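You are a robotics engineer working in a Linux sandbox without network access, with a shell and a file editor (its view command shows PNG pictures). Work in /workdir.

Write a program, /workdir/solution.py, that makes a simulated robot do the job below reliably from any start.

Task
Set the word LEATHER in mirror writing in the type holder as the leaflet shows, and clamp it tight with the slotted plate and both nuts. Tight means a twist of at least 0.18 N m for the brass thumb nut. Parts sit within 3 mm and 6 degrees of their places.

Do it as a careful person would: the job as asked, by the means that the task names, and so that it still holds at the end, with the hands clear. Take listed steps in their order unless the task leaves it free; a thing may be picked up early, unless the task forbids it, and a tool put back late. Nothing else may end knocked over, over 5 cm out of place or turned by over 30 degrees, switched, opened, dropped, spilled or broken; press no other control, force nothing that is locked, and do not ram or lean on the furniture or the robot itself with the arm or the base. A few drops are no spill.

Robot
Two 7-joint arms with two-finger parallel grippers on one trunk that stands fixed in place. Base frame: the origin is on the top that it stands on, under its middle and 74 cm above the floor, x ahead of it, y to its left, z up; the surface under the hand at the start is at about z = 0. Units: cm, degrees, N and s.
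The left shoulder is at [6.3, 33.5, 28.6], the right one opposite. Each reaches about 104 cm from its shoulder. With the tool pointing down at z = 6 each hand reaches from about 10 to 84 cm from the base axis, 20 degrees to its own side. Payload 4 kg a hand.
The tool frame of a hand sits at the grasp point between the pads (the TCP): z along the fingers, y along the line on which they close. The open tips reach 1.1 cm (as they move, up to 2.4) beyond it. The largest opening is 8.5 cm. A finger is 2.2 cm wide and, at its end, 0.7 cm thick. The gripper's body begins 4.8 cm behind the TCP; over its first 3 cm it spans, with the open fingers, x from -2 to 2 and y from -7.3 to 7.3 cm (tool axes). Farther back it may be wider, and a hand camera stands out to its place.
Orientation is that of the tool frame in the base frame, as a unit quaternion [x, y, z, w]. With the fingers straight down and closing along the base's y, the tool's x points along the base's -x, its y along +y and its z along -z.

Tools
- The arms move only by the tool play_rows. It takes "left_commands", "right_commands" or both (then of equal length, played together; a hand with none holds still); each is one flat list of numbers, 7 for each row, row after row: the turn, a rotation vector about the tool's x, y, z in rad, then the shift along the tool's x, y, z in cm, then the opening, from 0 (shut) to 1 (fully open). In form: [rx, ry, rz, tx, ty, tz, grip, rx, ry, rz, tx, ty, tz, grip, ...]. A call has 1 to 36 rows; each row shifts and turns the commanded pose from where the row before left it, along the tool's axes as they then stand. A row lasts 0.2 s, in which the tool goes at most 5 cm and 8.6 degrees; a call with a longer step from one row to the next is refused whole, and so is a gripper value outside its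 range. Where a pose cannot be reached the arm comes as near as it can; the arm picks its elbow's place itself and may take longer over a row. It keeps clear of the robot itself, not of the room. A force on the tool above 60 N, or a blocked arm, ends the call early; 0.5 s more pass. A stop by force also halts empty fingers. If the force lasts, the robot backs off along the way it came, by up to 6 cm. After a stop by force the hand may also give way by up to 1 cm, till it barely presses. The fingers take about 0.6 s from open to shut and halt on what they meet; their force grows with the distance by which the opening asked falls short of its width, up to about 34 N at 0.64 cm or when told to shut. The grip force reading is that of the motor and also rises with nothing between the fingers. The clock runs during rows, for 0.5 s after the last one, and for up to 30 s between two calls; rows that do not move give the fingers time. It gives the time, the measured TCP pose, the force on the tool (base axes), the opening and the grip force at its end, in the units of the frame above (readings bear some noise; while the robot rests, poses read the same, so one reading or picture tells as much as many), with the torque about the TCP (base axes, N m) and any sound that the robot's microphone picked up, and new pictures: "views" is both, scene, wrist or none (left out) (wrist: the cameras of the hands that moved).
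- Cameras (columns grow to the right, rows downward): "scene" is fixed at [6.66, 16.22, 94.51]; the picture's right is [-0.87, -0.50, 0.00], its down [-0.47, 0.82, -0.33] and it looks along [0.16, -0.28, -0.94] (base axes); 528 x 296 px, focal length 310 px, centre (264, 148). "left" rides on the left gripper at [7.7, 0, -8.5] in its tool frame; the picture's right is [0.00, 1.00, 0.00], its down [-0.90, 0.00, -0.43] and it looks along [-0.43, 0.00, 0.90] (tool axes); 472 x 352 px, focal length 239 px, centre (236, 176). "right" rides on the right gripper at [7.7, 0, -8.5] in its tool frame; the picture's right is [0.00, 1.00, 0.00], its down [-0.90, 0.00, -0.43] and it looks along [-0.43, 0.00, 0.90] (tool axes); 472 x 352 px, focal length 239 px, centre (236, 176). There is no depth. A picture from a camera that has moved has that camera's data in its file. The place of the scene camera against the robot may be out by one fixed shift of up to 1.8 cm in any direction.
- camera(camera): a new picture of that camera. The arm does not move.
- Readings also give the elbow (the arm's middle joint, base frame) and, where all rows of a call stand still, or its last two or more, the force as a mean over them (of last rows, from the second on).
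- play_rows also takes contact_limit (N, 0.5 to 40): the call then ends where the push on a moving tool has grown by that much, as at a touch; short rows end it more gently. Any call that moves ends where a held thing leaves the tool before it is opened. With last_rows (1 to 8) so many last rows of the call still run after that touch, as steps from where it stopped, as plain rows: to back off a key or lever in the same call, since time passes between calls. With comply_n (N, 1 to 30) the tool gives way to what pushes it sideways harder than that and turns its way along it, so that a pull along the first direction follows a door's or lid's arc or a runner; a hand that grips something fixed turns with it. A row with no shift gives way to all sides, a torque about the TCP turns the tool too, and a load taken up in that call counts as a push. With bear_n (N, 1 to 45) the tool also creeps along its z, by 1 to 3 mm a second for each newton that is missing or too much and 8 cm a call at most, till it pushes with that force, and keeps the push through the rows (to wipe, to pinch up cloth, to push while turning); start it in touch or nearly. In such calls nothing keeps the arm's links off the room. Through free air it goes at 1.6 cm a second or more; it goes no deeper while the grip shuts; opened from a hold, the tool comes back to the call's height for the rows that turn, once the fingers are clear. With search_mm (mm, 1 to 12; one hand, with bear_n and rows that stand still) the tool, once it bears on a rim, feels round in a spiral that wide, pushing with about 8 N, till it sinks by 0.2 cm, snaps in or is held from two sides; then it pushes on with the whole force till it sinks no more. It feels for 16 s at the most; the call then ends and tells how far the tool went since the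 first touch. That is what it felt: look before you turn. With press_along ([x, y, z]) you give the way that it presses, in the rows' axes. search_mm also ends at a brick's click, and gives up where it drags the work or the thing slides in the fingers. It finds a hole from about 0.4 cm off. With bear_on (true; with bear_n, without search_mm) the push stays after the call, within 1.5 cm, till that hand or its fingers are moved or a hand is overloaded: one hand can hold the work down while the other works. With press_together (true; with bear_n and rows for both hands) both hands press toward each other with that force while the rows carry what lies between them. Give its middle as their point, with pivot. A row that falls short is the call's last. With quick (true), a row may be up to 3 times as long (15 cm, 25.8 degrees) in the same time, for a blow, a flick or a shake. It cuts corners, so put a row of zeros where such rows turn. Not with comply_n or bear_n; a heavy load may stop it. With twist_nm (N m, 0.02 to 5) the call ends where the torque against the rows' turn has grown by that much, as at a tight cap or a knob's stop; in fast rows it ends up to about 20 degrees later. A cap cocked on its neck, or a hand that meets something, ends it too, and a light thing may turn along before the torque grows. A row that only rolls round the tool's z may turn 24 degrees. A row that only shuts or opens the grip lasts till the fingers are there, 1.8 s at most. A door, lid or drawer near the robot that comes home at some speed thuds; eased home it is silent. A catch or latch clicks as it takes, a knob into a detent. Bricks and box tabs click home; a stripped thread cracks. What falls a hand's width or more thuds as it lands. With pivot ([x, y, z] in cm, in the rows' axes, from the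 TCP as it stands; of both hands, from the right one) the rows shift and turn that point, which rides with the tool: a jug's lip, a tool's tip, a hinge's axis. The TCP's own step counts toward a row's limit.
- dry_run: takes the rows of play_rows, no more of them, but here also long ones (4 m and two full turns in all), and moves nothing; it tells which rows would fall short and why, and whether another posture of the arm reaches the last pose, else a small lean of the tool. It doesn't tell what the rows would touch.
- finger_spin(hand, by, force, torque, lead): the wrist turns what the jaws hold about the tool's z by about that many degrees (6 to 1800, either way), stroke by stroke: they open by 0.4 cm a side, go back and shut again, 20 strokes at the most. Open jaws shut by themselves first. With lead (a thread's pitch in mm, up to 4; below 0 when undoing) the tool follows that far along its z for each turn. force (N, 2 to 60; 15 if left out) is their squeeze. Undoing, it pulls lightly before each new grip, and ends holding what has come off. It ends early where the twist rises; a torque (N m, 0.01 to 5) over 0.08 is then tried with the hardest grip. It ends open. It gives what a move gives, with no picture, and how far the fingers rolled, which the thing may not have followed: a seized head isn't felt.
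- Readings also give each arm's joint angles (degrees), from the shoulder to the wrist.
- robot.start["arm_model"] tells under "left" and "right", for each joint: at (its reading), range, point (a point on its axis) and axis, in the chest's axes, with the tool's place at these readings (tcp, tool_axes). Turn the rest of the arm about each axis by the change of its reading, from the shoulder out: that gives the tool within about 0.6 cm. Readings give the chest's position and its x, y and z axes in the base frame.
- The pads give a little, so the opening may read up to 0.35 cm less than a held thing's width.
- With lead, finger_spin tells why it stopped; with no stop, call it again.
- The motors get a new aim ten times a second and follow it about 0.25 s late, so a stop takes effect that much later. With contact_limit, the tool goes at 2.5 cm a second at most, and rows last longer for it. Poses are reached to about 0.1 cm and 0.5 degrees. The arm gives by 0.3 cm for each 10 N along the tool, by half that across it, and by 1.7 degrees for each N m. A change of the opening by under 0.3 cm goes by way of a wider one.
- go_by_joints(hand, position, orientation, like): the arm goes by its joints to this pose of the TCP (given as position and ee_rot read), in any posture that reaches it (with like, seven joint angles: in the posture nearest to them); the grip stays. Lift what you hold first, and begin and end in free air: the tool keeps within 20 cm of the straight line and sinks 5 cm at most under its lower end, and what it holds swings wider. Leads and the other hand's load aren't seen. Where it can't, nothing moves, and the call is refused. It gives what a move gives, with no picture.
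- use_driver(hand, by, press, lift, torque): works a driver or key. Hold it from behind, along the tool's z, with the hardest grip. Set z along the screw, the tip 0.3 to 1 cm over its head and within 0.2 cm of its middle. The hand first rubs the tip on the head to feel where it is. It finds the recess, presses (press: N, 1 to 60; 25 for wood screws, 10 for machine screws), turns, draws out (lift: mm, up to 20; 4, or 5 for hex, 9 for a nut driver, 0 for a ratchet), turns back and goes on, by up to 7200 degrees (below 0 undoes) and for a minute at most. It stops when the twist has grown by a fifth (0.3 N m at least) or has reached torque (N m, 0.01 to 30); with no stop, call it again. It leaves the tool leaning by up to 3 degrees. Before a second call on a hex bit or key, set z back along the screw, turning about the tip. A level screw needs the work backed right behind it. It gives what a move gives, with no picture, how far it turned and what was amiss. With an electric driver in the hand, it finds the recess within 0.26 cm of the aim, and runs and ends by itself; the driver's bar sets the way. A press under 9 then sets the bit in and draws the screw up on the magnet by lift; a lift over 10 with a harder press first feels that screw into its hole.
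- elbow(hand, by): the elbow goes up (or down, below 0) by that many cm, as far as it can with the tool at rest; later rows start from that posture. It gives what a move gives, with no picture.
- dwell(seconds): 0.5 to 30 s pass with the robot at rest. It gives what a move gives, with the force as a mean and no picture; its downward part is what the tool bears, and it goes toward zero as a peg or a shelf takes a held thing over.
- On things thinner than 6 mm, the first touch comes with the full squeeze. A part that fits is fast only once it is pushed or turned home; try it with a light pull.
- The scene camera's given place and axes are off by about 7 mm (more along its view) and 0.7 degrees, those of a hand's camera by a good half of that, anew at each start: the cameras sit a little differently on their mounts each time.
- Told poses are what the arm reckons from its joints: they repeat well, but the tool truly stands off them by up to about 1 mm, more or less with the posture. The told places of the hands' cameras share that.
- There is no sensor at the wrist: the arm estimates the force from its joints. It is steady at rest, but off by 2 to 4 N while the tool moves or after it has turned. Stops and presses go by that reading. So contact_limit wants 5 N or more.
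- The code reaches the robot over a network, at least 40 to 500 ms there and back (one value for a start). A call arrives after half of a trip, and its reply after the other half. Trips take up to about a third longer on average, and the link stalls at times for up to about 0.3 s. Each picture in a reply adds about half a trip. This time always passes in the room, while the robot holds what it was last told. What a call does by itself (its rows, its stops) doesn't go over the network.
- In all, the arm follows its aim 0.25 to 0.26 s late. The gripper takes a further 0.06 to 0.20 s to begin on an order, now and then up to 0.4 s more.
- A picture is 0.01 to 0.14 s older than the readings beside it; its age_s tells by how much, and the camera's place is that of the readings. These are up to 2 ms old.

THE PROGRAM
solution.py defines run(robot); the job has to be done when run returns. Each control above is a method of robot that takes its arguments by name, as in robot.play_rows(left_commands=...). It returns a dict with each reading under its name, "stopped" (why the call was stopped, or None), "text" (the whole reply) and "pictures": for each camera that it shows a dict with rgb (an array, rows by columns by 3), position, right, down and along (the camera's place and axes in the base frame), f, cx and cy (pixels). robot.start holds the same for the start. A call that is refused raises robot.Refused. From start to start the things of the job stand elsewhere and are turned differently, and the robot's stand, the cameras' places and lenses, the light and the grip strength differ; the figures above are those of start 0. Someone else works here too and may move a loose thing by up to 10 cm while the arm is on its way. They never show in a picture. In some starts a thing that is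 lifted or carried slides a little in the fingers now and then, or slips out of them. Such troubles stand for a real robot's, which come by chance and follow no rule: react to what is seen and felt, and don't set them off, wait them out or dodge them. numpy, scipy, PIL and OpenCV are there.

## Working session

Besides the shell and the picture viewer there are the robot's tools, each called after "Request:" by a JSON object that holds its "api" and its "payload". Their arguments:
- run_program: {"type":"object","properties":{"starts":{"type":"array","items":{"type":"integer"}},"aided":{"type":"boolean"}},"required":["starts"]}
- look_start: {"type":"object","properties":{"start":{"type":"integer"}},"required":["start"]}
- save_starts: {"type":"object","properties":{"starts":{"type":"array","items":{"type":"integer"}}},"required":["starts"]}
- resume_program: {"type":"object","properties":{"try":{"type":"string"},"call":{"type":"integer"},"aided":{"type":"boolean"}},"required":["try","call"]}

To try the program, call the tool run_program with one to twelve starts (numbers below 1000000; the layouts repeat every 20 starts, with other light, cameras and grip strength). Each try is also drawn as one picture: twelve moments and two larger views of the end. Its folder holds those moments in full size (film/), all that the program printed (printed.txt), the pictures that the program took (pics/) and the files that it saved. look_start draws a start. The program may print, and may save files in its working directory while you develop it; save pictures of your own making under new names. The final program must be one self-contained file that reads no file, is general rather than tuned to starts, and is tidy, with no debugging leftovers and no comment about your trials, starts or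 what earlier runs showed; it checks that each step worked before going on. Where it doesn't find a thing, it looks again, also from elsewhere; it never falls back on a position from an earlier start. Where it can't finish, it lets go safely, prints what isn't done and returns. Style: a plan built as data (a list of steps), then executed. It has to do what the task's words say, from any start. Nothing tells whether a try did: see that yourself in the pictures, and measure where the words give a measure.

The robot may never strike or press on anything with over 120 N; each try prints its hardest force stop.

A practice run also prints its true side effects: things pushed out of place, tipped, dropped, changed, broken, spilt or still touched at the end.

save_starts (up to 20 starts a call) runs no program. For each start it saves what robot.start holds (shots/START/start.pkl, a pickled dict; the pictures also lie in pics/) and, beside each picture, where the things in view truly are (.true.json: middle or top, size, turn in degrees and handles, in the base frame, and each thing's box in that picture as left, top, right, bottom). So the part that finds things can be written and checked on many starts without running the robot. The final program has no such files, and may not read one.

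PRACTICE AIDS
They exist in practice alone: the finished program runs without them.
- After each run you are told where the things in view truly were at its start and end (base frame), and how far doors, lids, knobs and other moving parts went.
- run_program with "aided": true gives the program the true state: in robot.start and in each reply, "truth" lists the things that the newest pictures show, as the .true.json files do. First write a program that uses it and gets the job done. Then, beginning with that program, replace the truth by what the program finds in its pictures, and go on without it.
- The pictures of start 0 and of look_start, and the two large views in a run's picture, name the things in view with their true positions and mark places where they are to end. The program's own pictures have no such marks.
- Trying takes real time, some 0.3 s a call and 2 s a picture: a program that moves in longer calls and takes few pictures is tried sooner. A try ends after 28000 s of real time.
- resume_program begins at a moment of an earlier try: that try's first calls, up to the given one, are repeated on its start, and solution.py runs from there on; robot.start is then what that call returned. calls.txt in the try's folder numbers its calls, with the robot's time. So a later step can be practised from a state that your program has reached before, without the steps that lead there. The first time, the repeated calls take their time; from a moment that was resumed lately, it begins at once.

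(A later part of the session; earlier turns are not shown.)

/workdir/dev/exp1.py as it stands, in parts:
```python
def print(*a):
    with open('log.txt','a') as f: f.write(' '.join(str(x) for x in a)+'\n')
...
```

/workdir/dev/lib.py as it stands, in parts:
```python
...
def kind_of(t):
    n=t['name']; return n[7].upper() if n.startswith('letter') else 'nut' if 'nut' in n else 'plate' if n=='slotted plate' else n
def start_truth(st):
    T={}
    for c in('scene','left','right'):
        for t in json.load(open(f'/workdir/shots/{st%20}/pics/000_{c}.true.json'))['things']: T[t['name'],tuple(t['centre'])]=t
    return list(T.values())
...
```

```bash
cd /workdir && cat dev/lib.py dev/t8.py dev/base1.py dev/exp1.py dev/show.py
```

```text
import sys,pickle,time,json,glob
sys.path.insert(0,'/workdir/dev')
from show import grid as montage
for _f in sorted(glob.glob('/workdir/src/[a-y]_*.py')): exec(compile(open(_f).read(),_f,'exec'))
np.set_printoptions(precision=2,suppress=True,linewidth=190)
def six(T): return np.r_[T[:3,3],angles(T)]
def kind_of(t):
    n=t['name']; return n[7].upper() if n.startswith('letter') else 'nut' if 'nut' in n else 'plate' if n=='slotted plate' else n
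def start_truth(st):
    T={}
    for c in('scene','left','right'):
        for t in json.load(open(f'/workdir/shots/{st%20}/pics/000_{c}.true.json'))['things']: T[t['name'],tuple(t['centre'])]=t
    return list(T.values())
def centre(part): return put(part.pose,[0,0,{'nut':.55,'plate':.25}.get(part.kind,1.4)])
def compare(part,truth):
    c=centre(part); t=min(truth,key=lambda t:norm(c-t['centre'])); per=180 if part.kind in('H','plate') else 360
    return kind_of(t),c-t['centre'],0 if part.kind=='nut' else (heading(part.pose)-t['yaw']+per/2)%per-per/2
from lib import *
CAMS={}
for st in (20,21,24,26,27,31,32,35,37,38,39):
    S=pickle.load(open(f'runs/007_start{st}/shots.pkl','rb')); T=start_truth(st)+[t for s in S for t in s['truth']]
    for h in('left','right'):
        cam=Camera(); V=[View(s['pic'],cam,8.5) for s in S if s['hand']==h]; t0=time.time()
        Hs=[find_holder(v) for v in V[:2]+V[3:4]]; H=[x for x in Hs if x is not None][0]; t1=time.time()
        H,share=fit_outline(V[2:7],holder_outline,H,(1,1,.03,.03,.03,3),(20,14,10,6,4,3,2,1.5,1.5),.4)
        ring=put(H,circle((0,0,0),1,60)[:,:3]*(15,6,0)); cam.table_hue=np.median(np.vstack([v.at(v.hue,ring)[v.at(v.clear,ring)>.99] for v in V[2:7]]),axis=0)
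        CAMS[st,h]=cam.mount,cam.table_hue,H
        V=[View(s['pic'],cam,8.5) for s in S if s['hand']==h]
        L=find_leaflet(V[:7]); t2=time.time(); tl=[t for t in T if t['name']=='leaflet'][0]
        print(st,h,[x is not None for x in Hs],six(H),round(share,2),cam.table_hue,'leaf',L and (L.pose[:3,3]-tl['centre'],L.half[0].round(1),(heading(L.pose)-tl['yaw']).round(1),lean(L.pose).round(1)),round(t1-t0,1),round(t2-t1,1))
        E=[];bad=[];miss=[]
        for i,v in enumerate(V):
            for p in brass_spots(v):
                if L and L.entry(v.eye,p[None],.5)[0]<1: continue
                d=norm(p-v.eye)
                if d>42: continue
                along=lambda z:v.eye+(p-v.eye)*(z-v.eye[2])/(p[2]-v.eye[2])
                part=read_nut(v,along(1.1),1.2) or read_type(v,along(GLYPH_HEIGHT),2.2)
                t=min(T,key=lambda t:norm(p-t['centre']))
                if not part:
                    if v.shows(p,1.3): miss.append((i,kind_of(t) if norm(p-t['centre'])<2.5 else tuple(p[:2].round().tolist()),round(d),round(np.degrees(np.arccos((v.eye-p)[2]/d)))))
                    continue
                k,e,y=compare(part,T)
                if k!=part.kind or abs(y)>10: bad.append((i,k,part.kind,e,y,d))
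                elif k not in'MV': E.append([*e,y])
        t3=time.time(); PL=[]
        for i,v in enumerate(V if h=='left' else []):
            p=find_plate(v,[b.at(H) for b in HOLDER]) if i in(0,1,3,8,10) else None
            if p: PL.append((i,*[np.round(x,2).tolist() for x in compare(p,[t for t in T if kind_of(t)=='plate'])[1:]]))
        print('    n',len(E),np.mean(E,0),np.std(E,0),'bad',bad,'miss',miss,round(t3-t2,1),PL,round(time.time()-t3,1))
pickle.dump(CAMS,open('dev/cams007.pkl','wb'))
import numpy as np, cv2, pickle, json
from scipy.spatial.transform import Rotation as Rot
np.set_printoptions(precision=2,suppress=True,linewidth=200)
DOWN=np.diag([-1.,1,-1])
def rot(v): return Rot.from_rotvec(v,degrees=True).as_matrix()
def rotvec(R): return Rot.from_matrix(R).as_rotvec(degrees=True)
def Rz(a): return rot([0,0,a])
CAM_R=Rot.from_euler('ZYX',[90,0,-25.5],degrees=True).as_matrix(); CAM_P=np.array([7.69,0,-8.48])
def down(yaw,pitch=0): return Rz(yaw)@rot([0,-pitch,0])@DOWN
class Arm:
    def __init__(s,robot,h,shots):
        s.r=robot; s.h=h; s.shots=shots; s.grip=1.; s.last=robot.start
        s.model=robot.start['arm_model'][h]; s.foot=np.array(s.model['point'][0][:2])
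        s.sync(robot.start['pictures'][h])
    def sync(s,p):
        s.R=Rot.from_matrix(np.c_[p['right'],p['down'],p['along']]@CAM_R.T).as_matrix(); s.p=p['position']-s.R@CAM_P
    def polar(s,p,R):
        d=p[:2]-s.foot; az=np.degrees(np.arctan2(d[1],d[0]))
        ax=np.cross([0,0,-1],R[:,2]); n=np.linalg.norm(ax); tilt=ax/max(n,1e-9)*np.degrees(np.arctan2(n,-R[2,2]))
        F=rot(-tilt)@R@DOWN; yaw=np.degrees(np.arctan2(F[1,0],F[0,0]))
        return np.array([np.hypot(*d),az,p[2],(yaw-az)%360,*tilt[:2]])
    def cart(s,c):
        return np.r_[s.foot+c[0]*Rz(c[1])[:2,0],c[2]],rot([*c[4:],0])@down(c[1]+c[3])
    def roll(s):
        q7=s.last[s.h+'_joint angles'][6]
        return 180-q7 if s.h=='left' else 180+q7
    def path(s,p,R):
        a,b=s.polar(s.p,s.R),s.polar(p,R); a[3]+=360*round((s.roll()-a[3])/360)
        n=1
        while True:
            W=[s.cart(a+(b-a)*t) for t in np.linspace(0,1,n+1)]
            k=max([abs(b[3]+b[1]-a[3]-a[1])/n/8.3]+[max(np.linalg.norm(u[0]-v[0])/4.8,np.linalg.norm(rotvec(u[1].T@v[1]))/8.3) for u,v in zip(W,W[1:])])
            if k<=1: return W[1:]
            n=int(np.ceil(n*k))
    def rows(s,W):
        W=[(s.p,s.R)]+W
        return [[*np.radians(rotvec(u[1].T@v[1])),*(u[1].T@(v[0]-u[0])),s.grip] for u,v in zip(W,W[1:])]
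    def go(s,p,R,tag=None,**kw):
        p=np.array(p,float)
        W=s.path(p+[0,0,.3],R)+[(p,R)]*2 if tag else s.path(p,R)
        rows=s.rows(W); h=s.h
        for i in range(0,len(rows),36):
            r=s.r.play_rows(**{h+'_commands':[float(v) for row in rows[i:i+36] for v in row]},views='wrist' if tag and i+36>=len(rows) else 'none',**kw); s.last=r
            if r['stopped']: print('STOP',r['stopped']); break
        s.p,s.R=p,R
        if tag or r['stopped']:
            r2=r if h in r['pictures'] else s.r.camera(camera=h)
            s.sync(r2['pictures'][h]); s.shots.append(dict(pic=r2['pictures'][h],tag=tag,hand=h,truth=r2.get('truth'),w=r[h+'_grip_width']))
        extra=[l for l in r['text'].split('\n') if not l.startswith(('left_','right_','time','chest')) and 'allow a turn' not in l]
        print(h,tag,p,'err',s.p-p,rotvec(s.R@R.T),'q',np.round(r[h+'_joint angles']),'elb',np.round(r[h+'_elbow']),'t',r['time'],extra)
        return r
    def fk(s,q):
        m=s.model; R=np.eye(3); t=np.zeros(3); pts=[]
        for a,pt,ax,at in zip(q,m['point'],m['axis'],m['at']):
            pt=np.array(pt); pts.append(R@pt+t); Q=rot(np.array(ax)*(a-at)); t=t+R@(pt-Q@pt); R=R@Q
        return R@m['tcp']+t+s.r.start['chest position'],R@np.array(m['tool_axes']).T
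    def upright(s,p,R):
        from scipy.optimize import least_squares
        c=s.polar(p,R); sg=-1 if s.h=='left' else 1
        def f(q):
            P,Q=s.fk(q); return np.r_[P-p,rotvec(Q@R.T),q[2]*.1]
        return least_squares(f,[sg*c[1],20,0,100,0,60,sg*(c[3]-180)]).x
def print(*a):
    with open('log.txt','a') as f: f.write(' '.join(str(x) for x in a)+'\n')
def brief(r,h):
    extra=[l for l in r['text'].split('\n') if not l.startswith(('left_','right_','time','chest')) and 'allow a turn' not in l]
    return f"t {r['time']} p {np.round(r[h+'_position'],2)} F {np.round(r[h+'_force'],1)} T {np.round(r[h+'_torque'],2)} w {r[h+'_grip_width']} g {r[h+'_grasp_force']} {extra}"
def snap(a,tag):
    r=a.r.camera(camera=a.h); a.shots.append(dict(pic=r['pictures'][a.h],tag=tag,hand=a.h,truth=r.get('truth'),w=a.last[a.h+'_grip_width']))
    p,R=a.p,a.R; a.sync(r['pictures'][a.h]); 
    near=[(t['name'],t['centre'],t['yaw'],t['tilt']) for t in r['truth'] if np.linalg.norm(np.array(t['centre'])-a.p)<5]
    print('  snap',len(a.shots)-1,tag,'tcp',a.p,'err',a.p-p,rotvec(a.R@R.T),near); a.p,a.R=p,R
    pickle.dump(a.shots,open('shots.pkl','wb'))
    return r
def lin(a,p,step=1.5,still=0,**kw):
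    p=np.array(p,float); n=max(1,int(np.ceil(np.linalg.norm(p-a.p)/step)))
    W=[(a.p+(p-a.p)*(i+1)/n,a.R) for i in range(n)]+[(p,a.R)]*still
    r=a.r.play_rows(**{a.h+'_commands':[float(v) for row in a.rows(W) for v in row]},**kw); a.last=r; a.p=p
    if r['stopped'] or 'bear_n' in kw: a.sync(a.r.camera(camera=a.h)['pictures'][a.h])
    print('  lin',p,kw,brief(r,a.h)); return r
def grip(a,w):
    a.grip=w/8.5; return lin(a,a.p)
def run(robot):
    shots=[]; L=Arm(robot,'left',shots); R=Arm(robot,'right',shots)
    def parkpose(a):
        sg=1 if a.h=='left' else -1
        return np.array([52,30*sg,60.]),down(180-4*sg,-45)
    for a in(L,R):
        p,Q=parkpose(a); q=a.upright(p,Q)
        r=robot.go_by_joints(hand=a.h,position=list(p),orientation=list(Rot.from_matrix(Q).as_quat()),like=list(q)); a.last=r; a.p,a.R=p,Q
    truth=robot.camera(camera='scene')['truth']
    T={t['name']:t for t in robot.start['truth']+truth}
    bx,by=T['type board']['centre'][:2]; O=np.array([round((bx-11.5)/5)*5,round((by+.5)/5)*5-.5,0])
    cur=[None]
    def use(p):
        a=L if p[1]>-3 else R
        if np.linalg.norm(p[:2]-a.foot)<28: a=R if a is L else L
        if cur[0] not in(None,a):
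            b=cur[0]; b.go([b.p[0],b.p[1],35],b.R); b.go(*parkpose(b))
        if cur[0] is not a: a.go([34,0,35],down(90 if a is L else -90))
        cur[0]=a; return a
    def best(a,p,yaws): return min(yaws,key=lambda y:abs(a.polar(p,down(y))[3]-180))
    def refresh(a,t,tag):
        r=snap(a,tag); c=[u for u in r['truth'] if u['name']==t['name'] and u['centre'][2]<2.5]
        u=min(c,key=lambda u:np.linalg.norm(np.array(u['centre'])-t['centre'])) if c else t
        if np.linalg.norm(np.array(u['centre'])-t['centre'])>.2: print('MOVED',t,u)
        return u
    Wd=dict(l=1.2,e=1.3,a=1.7,t=1.4,h=1.6,r=1.5); edge=5.14; left=list(truth)
    for k,ch in enumerate('leather'):
        t=next(t for t in left if t['name']==f'letter {ch} type'); left.remove(t); w=Wd[ch]
        p=np.array(t['centre']); a=use(p); print('TYPE',ch,a.h,t)
        a.grip=3.4/8.5; a.go([p[0],p[1],11],down(best(a,p,[t['yaw'],t['yaw']+180])))
        t=refresh(a,t,'hover '+ch); p=np.array(t['centre'])
        yaw=best(a,p,[t['yaw'],t['yaw']+180]); d=1.2-w/2
        g=p-d*Rz(t['yaw'])[:,0]; z0=p[2]-1.4; a.go([g[0],g[1],z0+6.5],down(yaw)); snap(a,'low '+ch)
        lin(a,[g[0],g[1],z0+3.5],still=1); grip(a,0); snap(a,'gripped '+ch); lin(a,[g[0],g[1],10])
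        X=edge-.03-w/2; edge-=w+.03
        q=O+Rz(-90)@[X-d,0,0]; a.go(q+[0,.3,9],down(yaw-t['yaw']-90)); snap(a,'carried '+ch)
        lin(a,q+[0,.3,6.1],contact_limit=8); lin(a,q+[0,0,6.0]); snap(a,'above '+ch)
        lin(a,q+[0,0,5.1],step=.15,contact_limit=8); snap(a,'in '+ch)
        grip(a,2.6); lin(a,a.p+[0,0,4]); snap(a,'set '+ch)
    t=T['slotted plate']; p=np.array(t['centre']); a=use(p); print('PLATE',a.h,t)
    a.grip=6/8.5; yaw=best(a,p,[t['yaw'],t['yaw']+180]); a.go([p[0],p[1],11],down(yaw)); t=refresh(a,t,'hover plate'); p=np.array(t['centre'])
    yaw=best(a,p,[t['yaw'],t['yaw']+180]); a.go([p[0],p[1],7],down(yaw)); snap(a,'low plate')
    lin(a,[p[0],p[1],3.65],still=1); grip(a,0); snap(a,'gripped plate'); lin(a,[p[0],p[1],10])
    a.go(O+[0,0,10],down(yaw-t['yaw']-90)); snap(a,'carried plate'); lin(a,O+[0,0,6.95],still=1); snap(a,'above plate')
    lin(a,O+[0,0,4.5],step=.15,contact_limit=8); snap(a,'in plate'); grip(a,5.5); lin(a,a.p+[0,0,6]); snap(a,'set plate')
    for t,s in zip([t for t in truth if 'nut' in t['name']],(1,-1)):
        p=np.array(t['centre']); a=use(p); print('NUT',a.h,t)
        a.grip=4/8.5; yaw=best(a,p,range(0,360,30)); a.go([p[0],p[1],9],down(yaw)); t=refresh(a,t,'hover nut'); p=np.array(t['centre'])
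        a.go([p[0],p[1],6],down(yaw)); snap(a,'low nut')
        lin(a,[p[0],p[1],2.6],still=1); grip(a,0); snap(a,'gripped nut'); lin(a,[p[0],p[1],10])
        q=O+Rz(-90)@[8.6*s,0,0]; a.go(q+[0,0,10],down(best(a,q,[90,-90]))); snap(a,'carried nut'); lin(a,q+[0,0,6.7],still=1); snap(a,'above nut')
        lin(a,q+[0,0,5.2],step=.1,contact_limit=6); snap(a,'on nut')
        for i in range(4):
            r=robot.finger_spin(hand=a.h,by=1080,force=15,torque=.25,lead=1); a.last=r; print('  spin',brief(r,a.h),{k:v for k,v in r.items() if not k.startswith(('left','right','chest','text','pictures','truth'))})
            a.sync(snap(a,'spun nut')['pictures'][a.h])
            if r['stopped']: break
        a.grip=4/8.5; lin(a,a.p+[0,0,5]); snap(a,'set nut')
    a.grip=1
    for yaw in(90,20,160): a.go(O+[0,0,14],down(yaw*(1 if a is L else -1)),'final')
    pickle.dump(shots,open('shots.pkl','wb'))
import pickle,cv2,numpy as np,sys
def grid(I,n,sc=1):
    I=list(I)
    while len(I)%n: I.append(I[0]*0)
    g=np.vstack([np.hstack(I[i:i+n]) for i in range(0,len(I),n)])
    return cv2.resize(g,None,fx=sc,fy=sc,interpolation=cv2.INTER_CUBIC)
if __name__=='__main__':
    S=pickle.load(open(sys.argv[1]+'/shots.pkl','rb'))
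    idx=eval(sys.argv[2]); I=[]
    for i in idx:
        im=cv2.resize(S[i]['pic']['rgb'][::-1,::-1,::-1].copy(),(472,352)); cv2.putText(im,f"{i} {S[i]['tag']}",(3,14),0,.45,(0,255,0),1); I.append(im)
    cv2.imwrite(sys.argv[5] if len(sys.argv)>5 else 'dev/a.png',grid(I,int(sys.argv[3]),float(sys.argv[4])))
```

View /workdir/dev/m0.png

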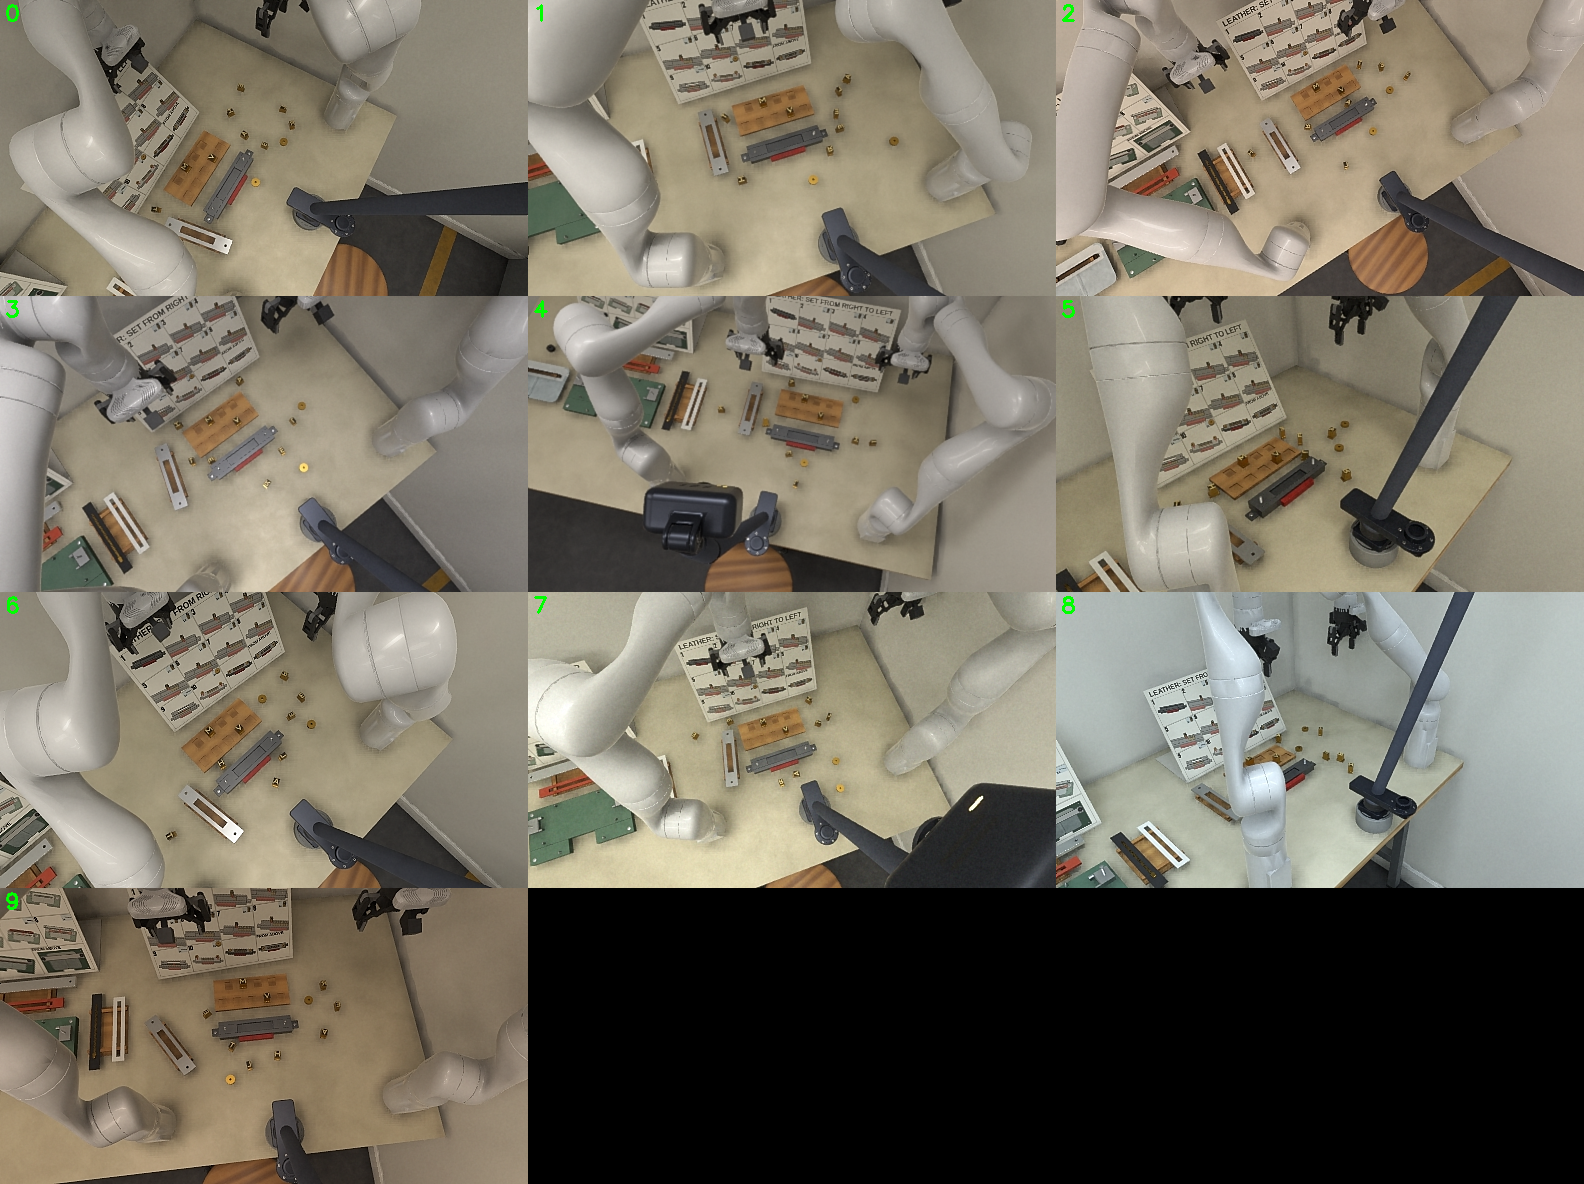

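```bash
cd /workdir && python - <<'E'
import pickle
S=pickle.load(open('runs/009_start10/shots.pkl','rb'))
print([(i,s['tag'],s['hand'][0]) for i,s in enumerate(S)])
E
python dev/show.py runs/009_start10 "[14,15,16,17,18,19,20,49,51,52,53,55,56,58,60,61]" 4 1 dev/a.png; ls runs/009_start10; cat dev/mont.py
```

```text
[(0, 'hover l', 'l'), (1, 'low l', 'l'), (2, 'gripped l', 'l'), (3, 'carried l', 'l'), (4, 'above l', 'l'), (5, 'in l', 'l'), (6, 'set l', 'l'), (7, 'hover e', 'r'), (8, 'low e', 'r'), (9, 'gripped e', 'r'), (10, 'carried e', 'r'), (11, 'above e', 'r'), (12, 'in e', 'r'), (13, 'set e', 'r'), (14, 'hover a', 'l'), (15, 'low a', 'l'), (16, 'gripped a', 'l'), (17, 'carried a', 'l'), (18, 'above a', 'l'), (19, 'in a', 'l'), (20, 'set a', 'l'), (21, 'hover t', 'r'), (22, 'low t', 'r'), (23, 'gripped t', 'r'), (24, 'carried t', 'r'), (25, 'above t', 'r'), (26, 'in t', 'r'), (27, 'set t', 'r'), (28, 'hover h', 'l'), (29, 'low h', 'l'), (30, 'gripped h', 'l'), (31, 'carried h', 'l'), (32, 'above h', 'l'), (33, 'in h', 'l'), (34, 'set h', 'l'), (35, 'hover e', 'r'), (36, 'low e', 'r'), (37, 'gripped e', 'r'), (38, 'carried e', 'r'), (39, 'above e', 'r'), (40, 'in e', 'r'), (41, 'set e', 'r'), (42, 'hover r', 'r'), (43, 'low r', 'r'), (44, 'gripped r', 'r'), (45, 'carried r', 'r'), (46, 'above r', 'r'), (47, 'in r', 'r'), (48, 'set r', 'r'), (49, 'hover plate', 'l'), (50, 'low plate', 'l'), (51, 'gripped plate', 'l'), (52, 'carried plate', 'l'), (53, 'above plate', 'l'), (54, 'in plate', 'l'), (55, 'set plate', 'l'), (56, 'hover nut', 'l'), (57, 'low nut', 'l'), (58, 'gripped nut', 'l'), (59, 'carried nut', 'l'), (60, 'above nut', 'l'), (61, 'on nut', 'l'), (62, 'spun nut', 'l'), (63, 'spun nut', 'l'), (64, 'spun nut', 'l'), (65, 'set nut', 'l'), (66, 'hover nut', 'l'),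 (67, 'low nut', 'l'), (68, 'gripped nut', 'l'), (69, 'carried nut', 'l'), (70, 'above nut', 'l'), (71, 'on nut', 'l'), (72, 'spun nut', 'l'), (73, 'spun nut', 'l'), (74, 'spun nut', 'l'), (75, 'set nut', 'l'), (76, 'final', 'l'), (77, 'final', 'l'), (78, 'final', 'l')]
calls.txt
film
film.png
log.txt
pics
printed.txt
shots.pkl
solution.py
import pickle,cv2,numpy as np,json
ims=[]
for s in range(20):
    d=pickle.load(open(f'shots/{s}/start.pkl','rb'))
    p=d['pictures']['scene']
    im=p['rgb'][:,:,::-1].copy()
    print(s,p['position'],p['along'],p['f'],im.shape,d['pictures']['left']['f'],d['pictures']['left']['rgb'].shape,d['left_position'],d['right_position'],d['chest position'])
    im=cv2.resize(im,(528,296))
    cv2.putText(im,str(s),(5,20),0,.7,(0,255,0),2)
    ims.append(im)
for k in range(2):
    sub=ims[k*10:k*10+10]+[ims[0]*0]*2
    cv2.imwrite(f'dev/m{k}.png',np.vstack([np.hstack(sub[i*3:i*3+3]) for i in range(4)]))
for s in range(20):
    T={}
    for c in('scene','left','right'):
        for t in json.load(open(f'shots/{s}/pics/000_{c}.true.json'))['things']:
            T[(t['name'],tuple(t['centre']))]=t
    print(s,'; '.join(f"{t['name'].replace('letter ','').replace(' type','')} {t['centre']} {t['yaw']:.0f}/{t['tilt']}" for t in T.values()))
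```

View /workdir/dev/a.png

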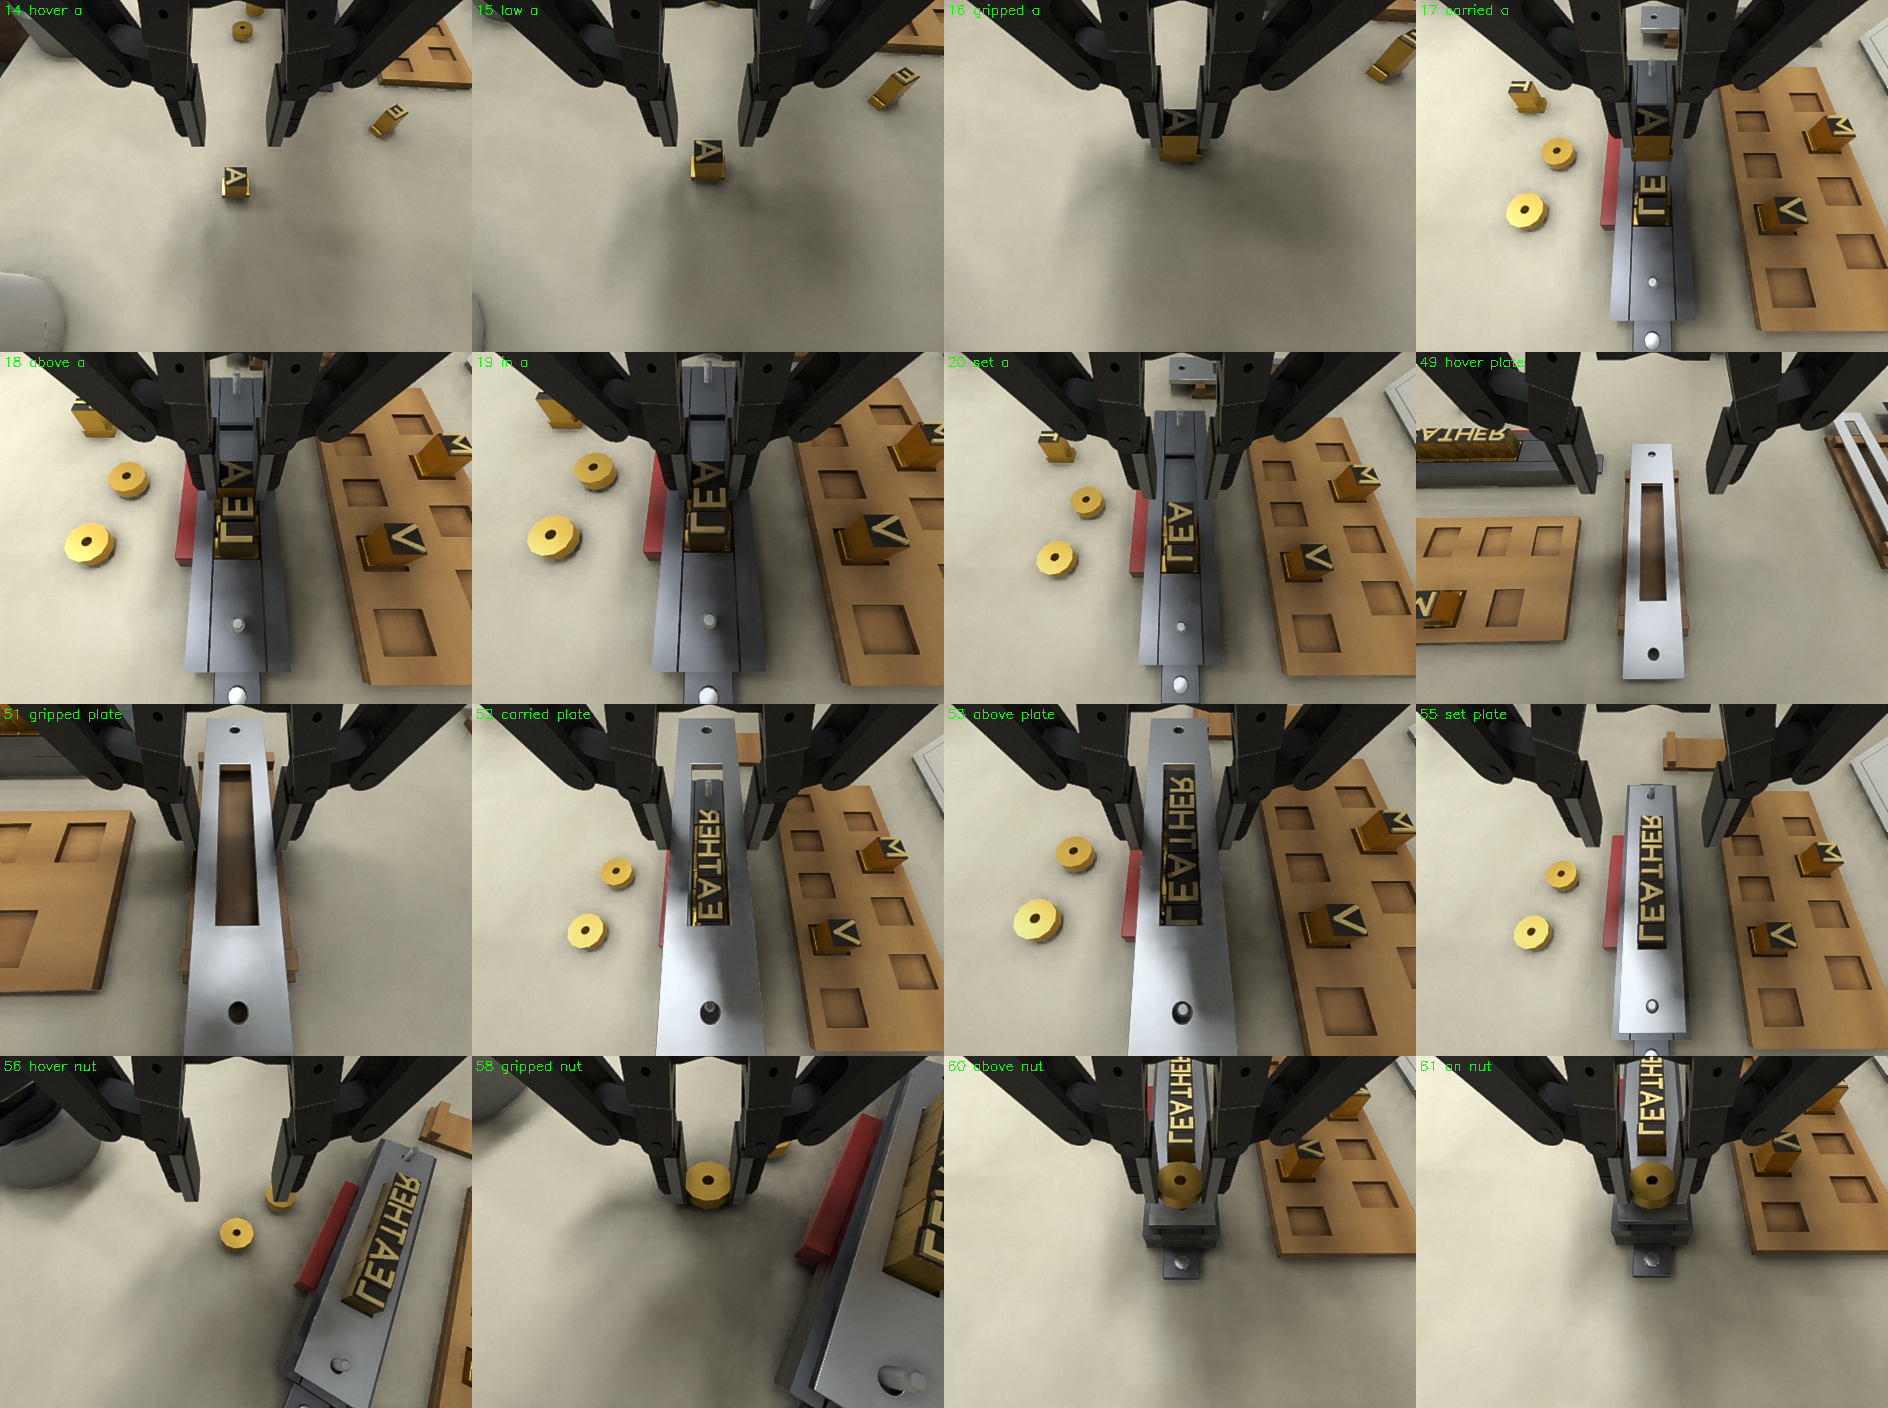

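```bash
cd /workdir && cat > dev/lay.py <<'E'
from lib import *
for s in (eval(sys.argv[1]) if len(sys.argv)>1 else range(20)):
    T=start_truth(s)
    print(s,'; '.join(f"{kind_of(t)[:5]} {t['centre'][0]:.0f},{t['centre'][1]:.0f}"+(f",z{t['centre'][2]}" if t['centre'][2] not in(1.4,.5,.6) and kind_of(t) in list('LEATHR')+['nut'] else '')+(f"/{t['yaw']:.0f}" if kind_of(t) not in('nut','M','V','type board') else '')+(f"/t{t['tilt']}" if t['tilt']>2 and kind_of(t)!='leaflet' else '') for t in T if kind_of(t) not in 'MV'))
E
python dev/lay.py; sed -n 1,40p runs/009_start10/log.txt | cut -c1-230
```

```text
0 L 23,-26/-76; E 39,-26/-81; A 29,-12/-95; T 40,22/116; H 37,-16/-32; E 22,-12/95; R 18,-22/-138; plate 25,22/10; nut 17,-16; nut 18,-0; leafl 55,10/-87; type  36,4
1 L 41,-16/-82; E 34,-12/-105; A 44,-20/-39; T 43,18/-54; H 24,19/-2; E 30,-12/1; R 24,-7/86; plate 37,24/0; nut 21,-25; nut 18,0; leafl 62,10/-88; type  42,4; plate 37,24/-90
2 L 17,8/-111; E 39,-22/-109; A 34,-5/-153; T 44,-16/-136; H 36,32/110; E 31,-27/23; R 34,11/142; plate 34,22/0; nut 30,-19; nut 21,-6; leafl 59,-2/-92; type  42,-0; plate 34,22/-90; white 34,39/0
3 L 28,-14/95; E 23,-5/87; A 49,-9/-174; T 37,18/-108; H 49,15/-5; E 34,14/-3; R 18,4/16; plate 37,26/-16; nut 31,-19; nut 15,-7; leafl 62,2/-90; type  42,4; plate 37,26/-106; white 34,44/0
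4 L 14,-7/80; E 23,-2/19; A 49,3/-163; T 33,-29/13; H 33,-23/-6; E 33,8,z0.7/16/t90; R 34,24/12; plate 37,14/1; nut 22,-8; nut 48,-21; leafl 62,-7/-89; plate 37,14/-89; type  42,-6; white 34,34/0
5 L 29,-11/133; E 41,-14/-118; A 30,-23/-171; T 38,21/-126; H 37,13/-16; E 35,-15/46; R 17,-12/-18; plate 25,19/2; nut 25,-20; nut 31,-29; leafl 57,-0/-92; type  36,-0; plate 25,19/-88
6 L 20,-8/170; E 29,-25/87; A 16,-2/-151; T 25,28/167; H 30,6/-106; E 26,-19/166; R 37,-26/103; plate 22,17/8; nut 21,-21; nut 36,-16; leafl 54,-13/-95; type  36,-0
7 L 29,-16/-132; E 37,31/-138; A 13,2/-11; T 28,-12/-40; H 37,-12/-54; E 38,18/9; R 12,7/90; plate 26,21/-10; nut 13,-13; nut 4,-11; leafl 51,4/-90; type  32,4; plate 26,21/-100
8 L 34,6/101; E 26,20/53; A 48,-10/-145; T 40,-23/36; H 18,-13/-147; E 29,-13/-88; R 24,-15/100; plate 36,25/3; nut 46,-21; nut 39,-10; type  42,4; leafl 61,4/-90; plate 36,25/-87
9 L 19,7/-83; E 36,18/-146; A 26,-15/77; T 25,12/-125; H 21,-1/80; E 34,-20/-90; R 41,-17/-86; plate 27,29/33; nut 16,13; nut 37,-12; leafl 60,12/-86; type  42,4; plate 27,29/-57; white 34,44/0
10 L 40,34/92; E 38,-23/133; A 21,-20/-86; T 19,11/-91; H 36,30/-25; E 36,-13/-55; R 26,30/-156; plate 39,22/-1; nut 21,1; nut 22,6; black 34,50/0; white 34,44/0; zip r 34,47/-90; type  42,4
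11 L 40,7,z2.0/-96; E 18,-9/13; A 24,3/136; T 36,-8/1; H 21,-2/168; E 41,-15/-149; R 42,-19/-95; plate 31,29/-19; nut 26,-13; nut 32,-14; type  43,6; leafl 61,-0/-88; plate 31,29/-109; white 34,44/0
12 L 23,19/-176; E 40,32/150; A 34,-0/-102; T 48,15/-112; H 32,16,z1.6/121/t12; E 34,6/-56; R 18,7/91; plate 36,25/-11; nut 29,-21; nut 14,-4; type  42,4; leafl 61,7/-88; plate 36,25/-101; white 34,44/0
13 L 34,-1/156; E 47,22/57; A 23,-9/166; T 32,31/169; H 27,-24/-15; E 38,-12/-152; R 23,10/91; plate 31,22/4; nut 23,-2; nut 29,-14; type  42,4; plate 31,22/-86; leafl 60,-6/-86; white 34,44/0
14 L 34,2/131; E 23,-0/175; A 23,13/-66; T 16,5/170; H 45,-10/-22; E 24,-18/45; R 26,-12/-21; plate 39,27/2; nut 30,-12; nut 40,-12; leafl 61,11/-91; plate 39,27/-88; type  42,4; white 34,44/0
15 L 22,8/15; E 42,24/-66; A 34,-25/29; T 34,-4/152; H 26,-15/57; E 43,-20/153; R 38,-10/180; plate 28,24/-13; nut 27,-20; nut 38,-19; leafl 60,1/-88; type  42,4; plate 28,24/-103
16 L 25,-24/-79; E 16,-0/168; A 24,-2/-19; T 44,-23/132; H 43,29/67; E 36,-19/32; R 35,-13/109; plate 31,21/-7; nut 44,-11; nut 27,-17; leafl 60,6/-88; plate 31,21/-97; type  42,4; white 34,44/0
17 L 13,-2/32; E 33,21/63; A 20,-25/-135; T 8,10/-11; H 40,-16/-17; E 28,29/119; R 33,-10/-127; plate 17,22/9; nut 9,-14; nut 30,-15; leafl 51,10/-89; type  32,4
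18 E 18,35/-101; A 34,-11/-173; T 22,-15/166; H 26,-17/50; E 30,-13/84; R 7,8/-38; plate 25,23/-17; leafl 50,6/-89; type  32,4
19 L 48,31/-23; E 17,14/135; A 22,1/-80; T 43,-16/-68; H 29,-22/30; E 35,0/-17; R 34,10/-31; plate 35,25/4; nut 41,-10; nut 36,-17; plate 35,25/-86; leafl 60,6/-91; white 34,44/0; zip r 34,47/-90
left None [34.  0. 35.] err [0. 0. 0.] [0. 0. 0.] q [ 29.  19. -30.  78.   9.  85.  32.] elb [18. 27. 68.] t 18.8 []
TYPE l left {'name': 'letter l type', 'centre': [39.6, 34.2, 1.4], 'size': [1.2, 2.4, 2.8], 'yaw': 92.0, 'tilt': 0, 'foot_top_z': [0.0, 2.8]}
left None [39.6 34.2 11. ] err [0. 0. 0.] [0. 0. 0.] q [ 10.  22.  16. 124. -10.  36. -79.] elb [22. 31. 68.] t 23.8 []
  snap 0 hover l tcp [39.5  34.25 11.03] err [-0.1   0.05  0.03] [-0.14 -0.03  0.17] []
left None [39.62 33.6   6.5 ] err [0. 0. 0.] [0. 0. 0.] q [  8.  28.  13. 126. -14.  27. -77.] elb [26. 31. 66.] t 24.8 []
  snap 1 low l tcp [39.52 33.57  6.6 ] err [-0.1  -0.03  0.1 ] [-0.08  0.    0.06] []
  lin [39.62 33.6   3.5 ] {} t 26.2 p [39.58 33.59  3.55] F [-0.1 -0.5  4.1] T [-0.29 -0.45 -0.01] w 3.43 g 0.0 []
  lin [39.62 33.6   3.5 ] {} t 27.3 p [39.55 33.59  3.52] F [ 0.  -0.4  4.4] T [-0.41 -0.31 -0.12] w 1.78 g 26.8 []
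  snap 2 gripped l tcp [39.53 33.56  3.57] err [-0.09 -0.04  0.07] [-0.11 -0.02  0.05] [('letter l type', [39.6, 34.2, 1.4], 92.0, 0)]
  lin [39.62 33.6  10.  ] {} t 29.1 p [39.57 33.61 10.03] F [1.2 0.  2.2] T [-0.39 -0.22 -0.07] w 1.78 g 26.8 []
left None [30.    0.89  9.  ] err [0. 0. 0.] [0. 0. 0.] q [ 30.  35. -34. 112.  29.  41.   9.] elb [27. 22. 63.] t 34.1 []
  snap 3 carried l tcp [29.95  0.8   8.97] err [-0.05 -0.09 -0.03] [-0.18  0.12  0.25] [('letter l type', [30.0, 0.1, 6.8], -90.0, 0)]
  lin [30.    0.89  6.1 ] {'contact_limit': 8} t 36.1 p [29.94  0.97  6.07] F [ 1.2 -0.6  0. ] T [0.43 0.11 0.22] w 1.78 g 26.5 []
  lin [30.    0.59  6.  ] {} t 36.9 p [30.    0.56  5.92] F [ 0.7 -0.6 -0.8] T [0.2  0.2  0.13] w 1.78 g 27.0 []
  snap 4 above l tcp [29.98  0.59  5.97] err [-0.02  0.   -0.03] [-0.06 -0.03  0.25] [('letter l type', [30.0, -0.2, 3.8], -90.0, 0)]
  lin [30.    0.59  5.1 ] {'contact_limit': 8} t 39.2 p [29.95  0.68  5.09] F [-2.1  4.   4.3] T [ 0.29 -0.53  0.18] w 1.78 g 27.1 []
  snap 5 in l tcp [29.91  0.69  5.16] err [-0.09  0.1   0.06] [ 0.19 -0.03  0.23] [('letter l type', [30.0, 0.0, 3.0], -90.0, 0)]
  lin [30.    0.59  5.1 ] {} t 40.9 p [29.95  0.68  5.09] F [-2.3  1.   1.1] T [ 0.14 -0.6   0.16] w 2.59 g 0.0 []
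  lin [30.    0.59  9.1 ] {} t 42.1 p [29.99  0.6   9.01] F [-2.1  0.4 -0.2] T [-0.01 -0.4   0.03] w 2.59 g 0.0 []
  snap 6 set l tcp [29.96  0.55  9.09] err [-0.04 -0.04 -0.01] [ 0.19 -0.09  0.21] []
left None [30.    0.59 35.  ] err [0. 0. 0.] [0. 0. 0.] q [ 22.  17. -43.  83.  12.  84.  25.] elb [17. 29. 69.] t 44.1 []
left None [52. 30. 60.] err [0. 0. 0.] [0. 0. 0.] q [-7. -7. -9. 76. -2. 66.  2.] elb [ 1. 33. 70.] t 48.0 []
right None [34.  0. 35.] err [0. 0. 0.] [0. 0. 0.] q [ 30.  19. -29.  78.   9.  85.  32.] elb [ 18. -27.  68.] t 51.1 []
TYPE e right {'name': 'letter e type', 'centre': [38.2, -23.4, 1.4], 'size': [1.3, 2.4, 2.8], 'yaw': 133.0, 'tilt': 0, 'foot_top_z': [0.0, 2.8]}
right None [ 38.2 -23.4  11. ] err [0. 0. 0.] [0. 0. 0.] q [ 20.  22.   5. 124.  -3.  35. -60.] elb [ 21. -28.  68.] t 55.3 []
  snap 7 hover e tcp [ 38.29 -23.42  10.96] err [ 0.09 -0.02 -0.04] [-0.15 -0.13 -0.13] []
right None [ 38.58 -23.8    6.5 ] err [0. 0. 0.] [0. 0. 0.] q [ 19.  28.   4. 126.  -4.  26. -58.] elb [ 25. -27.  66.] t 56.3 []
  snap 8 low e tcp [ 38.66 -23.74   6.48] err [ 0.08  0.06 -0.02] [-0.15 -0.13 -0.05] []
  lin [ 38.58 -23.8    3.5 ] {} t 57.8 p [ 38.52 -23.83   3.53] F [-0.6 -1.4 -5.1] T [0.07 0.09 0.  ] w 3.43 g 0.1 []
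  lin [ 38.58 -23.8    3.5 ] {} t 59.0 p [ 38.52 -23.83   3.53] F [-0.1 -1.9 -5. ] T [0.11 0.17 0.  ] w 1.78 g 27.4 []
  snap 9 gripped e tcp [ 38.63 -23.8    3.48] err [ 0.06  0.   -0.02] [-0.13 -0.16 -0.05] [('letter e type', [38.2, -23.4, 1.4], 133.0, 0)]
  lin [ 38.58 -23.8   10.  ] {} t 60.8 p [ 38.54 -23.75  10.04] F [ 0.1 -0.4 -6.9] T [-0.23 -0.07 -0.13] w 1.78 g 26.4 []
right None [30.    2.12  9.  ] err [0. 0. 0.] [0. 0. 0.] q [ 35.  36. -30. 107.  26.  43.  10.] elb [ 27. -19.  63.] t 64.9 []
  snap 10 carried e tcp [30.08  2.21  8.94] err [ 0.08  0.09 -0.06] [-0.06 -0.08 -0.11] [('letter e type', [30.0, 1.7, 6.9], -90.0, 0)]
  lin [30.    2.12  6.1 ] {'contact_limit': 8} t 66.9 p [29.95  2.13  6.08] F [0.9 0.2 0.1] T [-0.1   0.14  0.  ] w 1.78 g 26.6 []
  lin [30.    1.82  6.  ] {} t 67.7 p [29.99  1.77  6.01] F [ 0.6  0.3 -0.6] T [-0.09  0.04  0.07] w 1.78 g 26.7 []
  snap 11 above e tcp [30.15  1.79  5.94] err [ 0.15 -0.03 -0.06] [-0.08 -0.12 -0.22] [('letter l type', [29.9, 0.0, 3.0], -90.0, 0), ('letter e type', [30.0, 1.3, 3.9], -90.0, 0)]
  lin [30.    1.82  5.1 ] {'contact_limit': 8} t 69.9 p [29.98  1.87  5.13] F [-0.6 -0.5 -0.7] T [ 0.2   0.06 -0.04] w 1.78 g 26.5 []
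  snap 12 in e tcp [30.11  1.91  5.09] err [ 0.11  0.09 -0.01] [-0.03 -0.07 -0.2 ] [('letter l type', [29.9, 0.0, 3.0], -90.0, 0), ('letter e type', [30.0, 1.4, 3.0], -90.0, 0)]
  lin [30.    1.82  5.1 ] {} t 71.2 p [29.99  1.86  5.13] F [-0.7 -0.8 -0.3] T [ 0.2   0.03 -0.1 ] w 2.59 g 0.1 []
```

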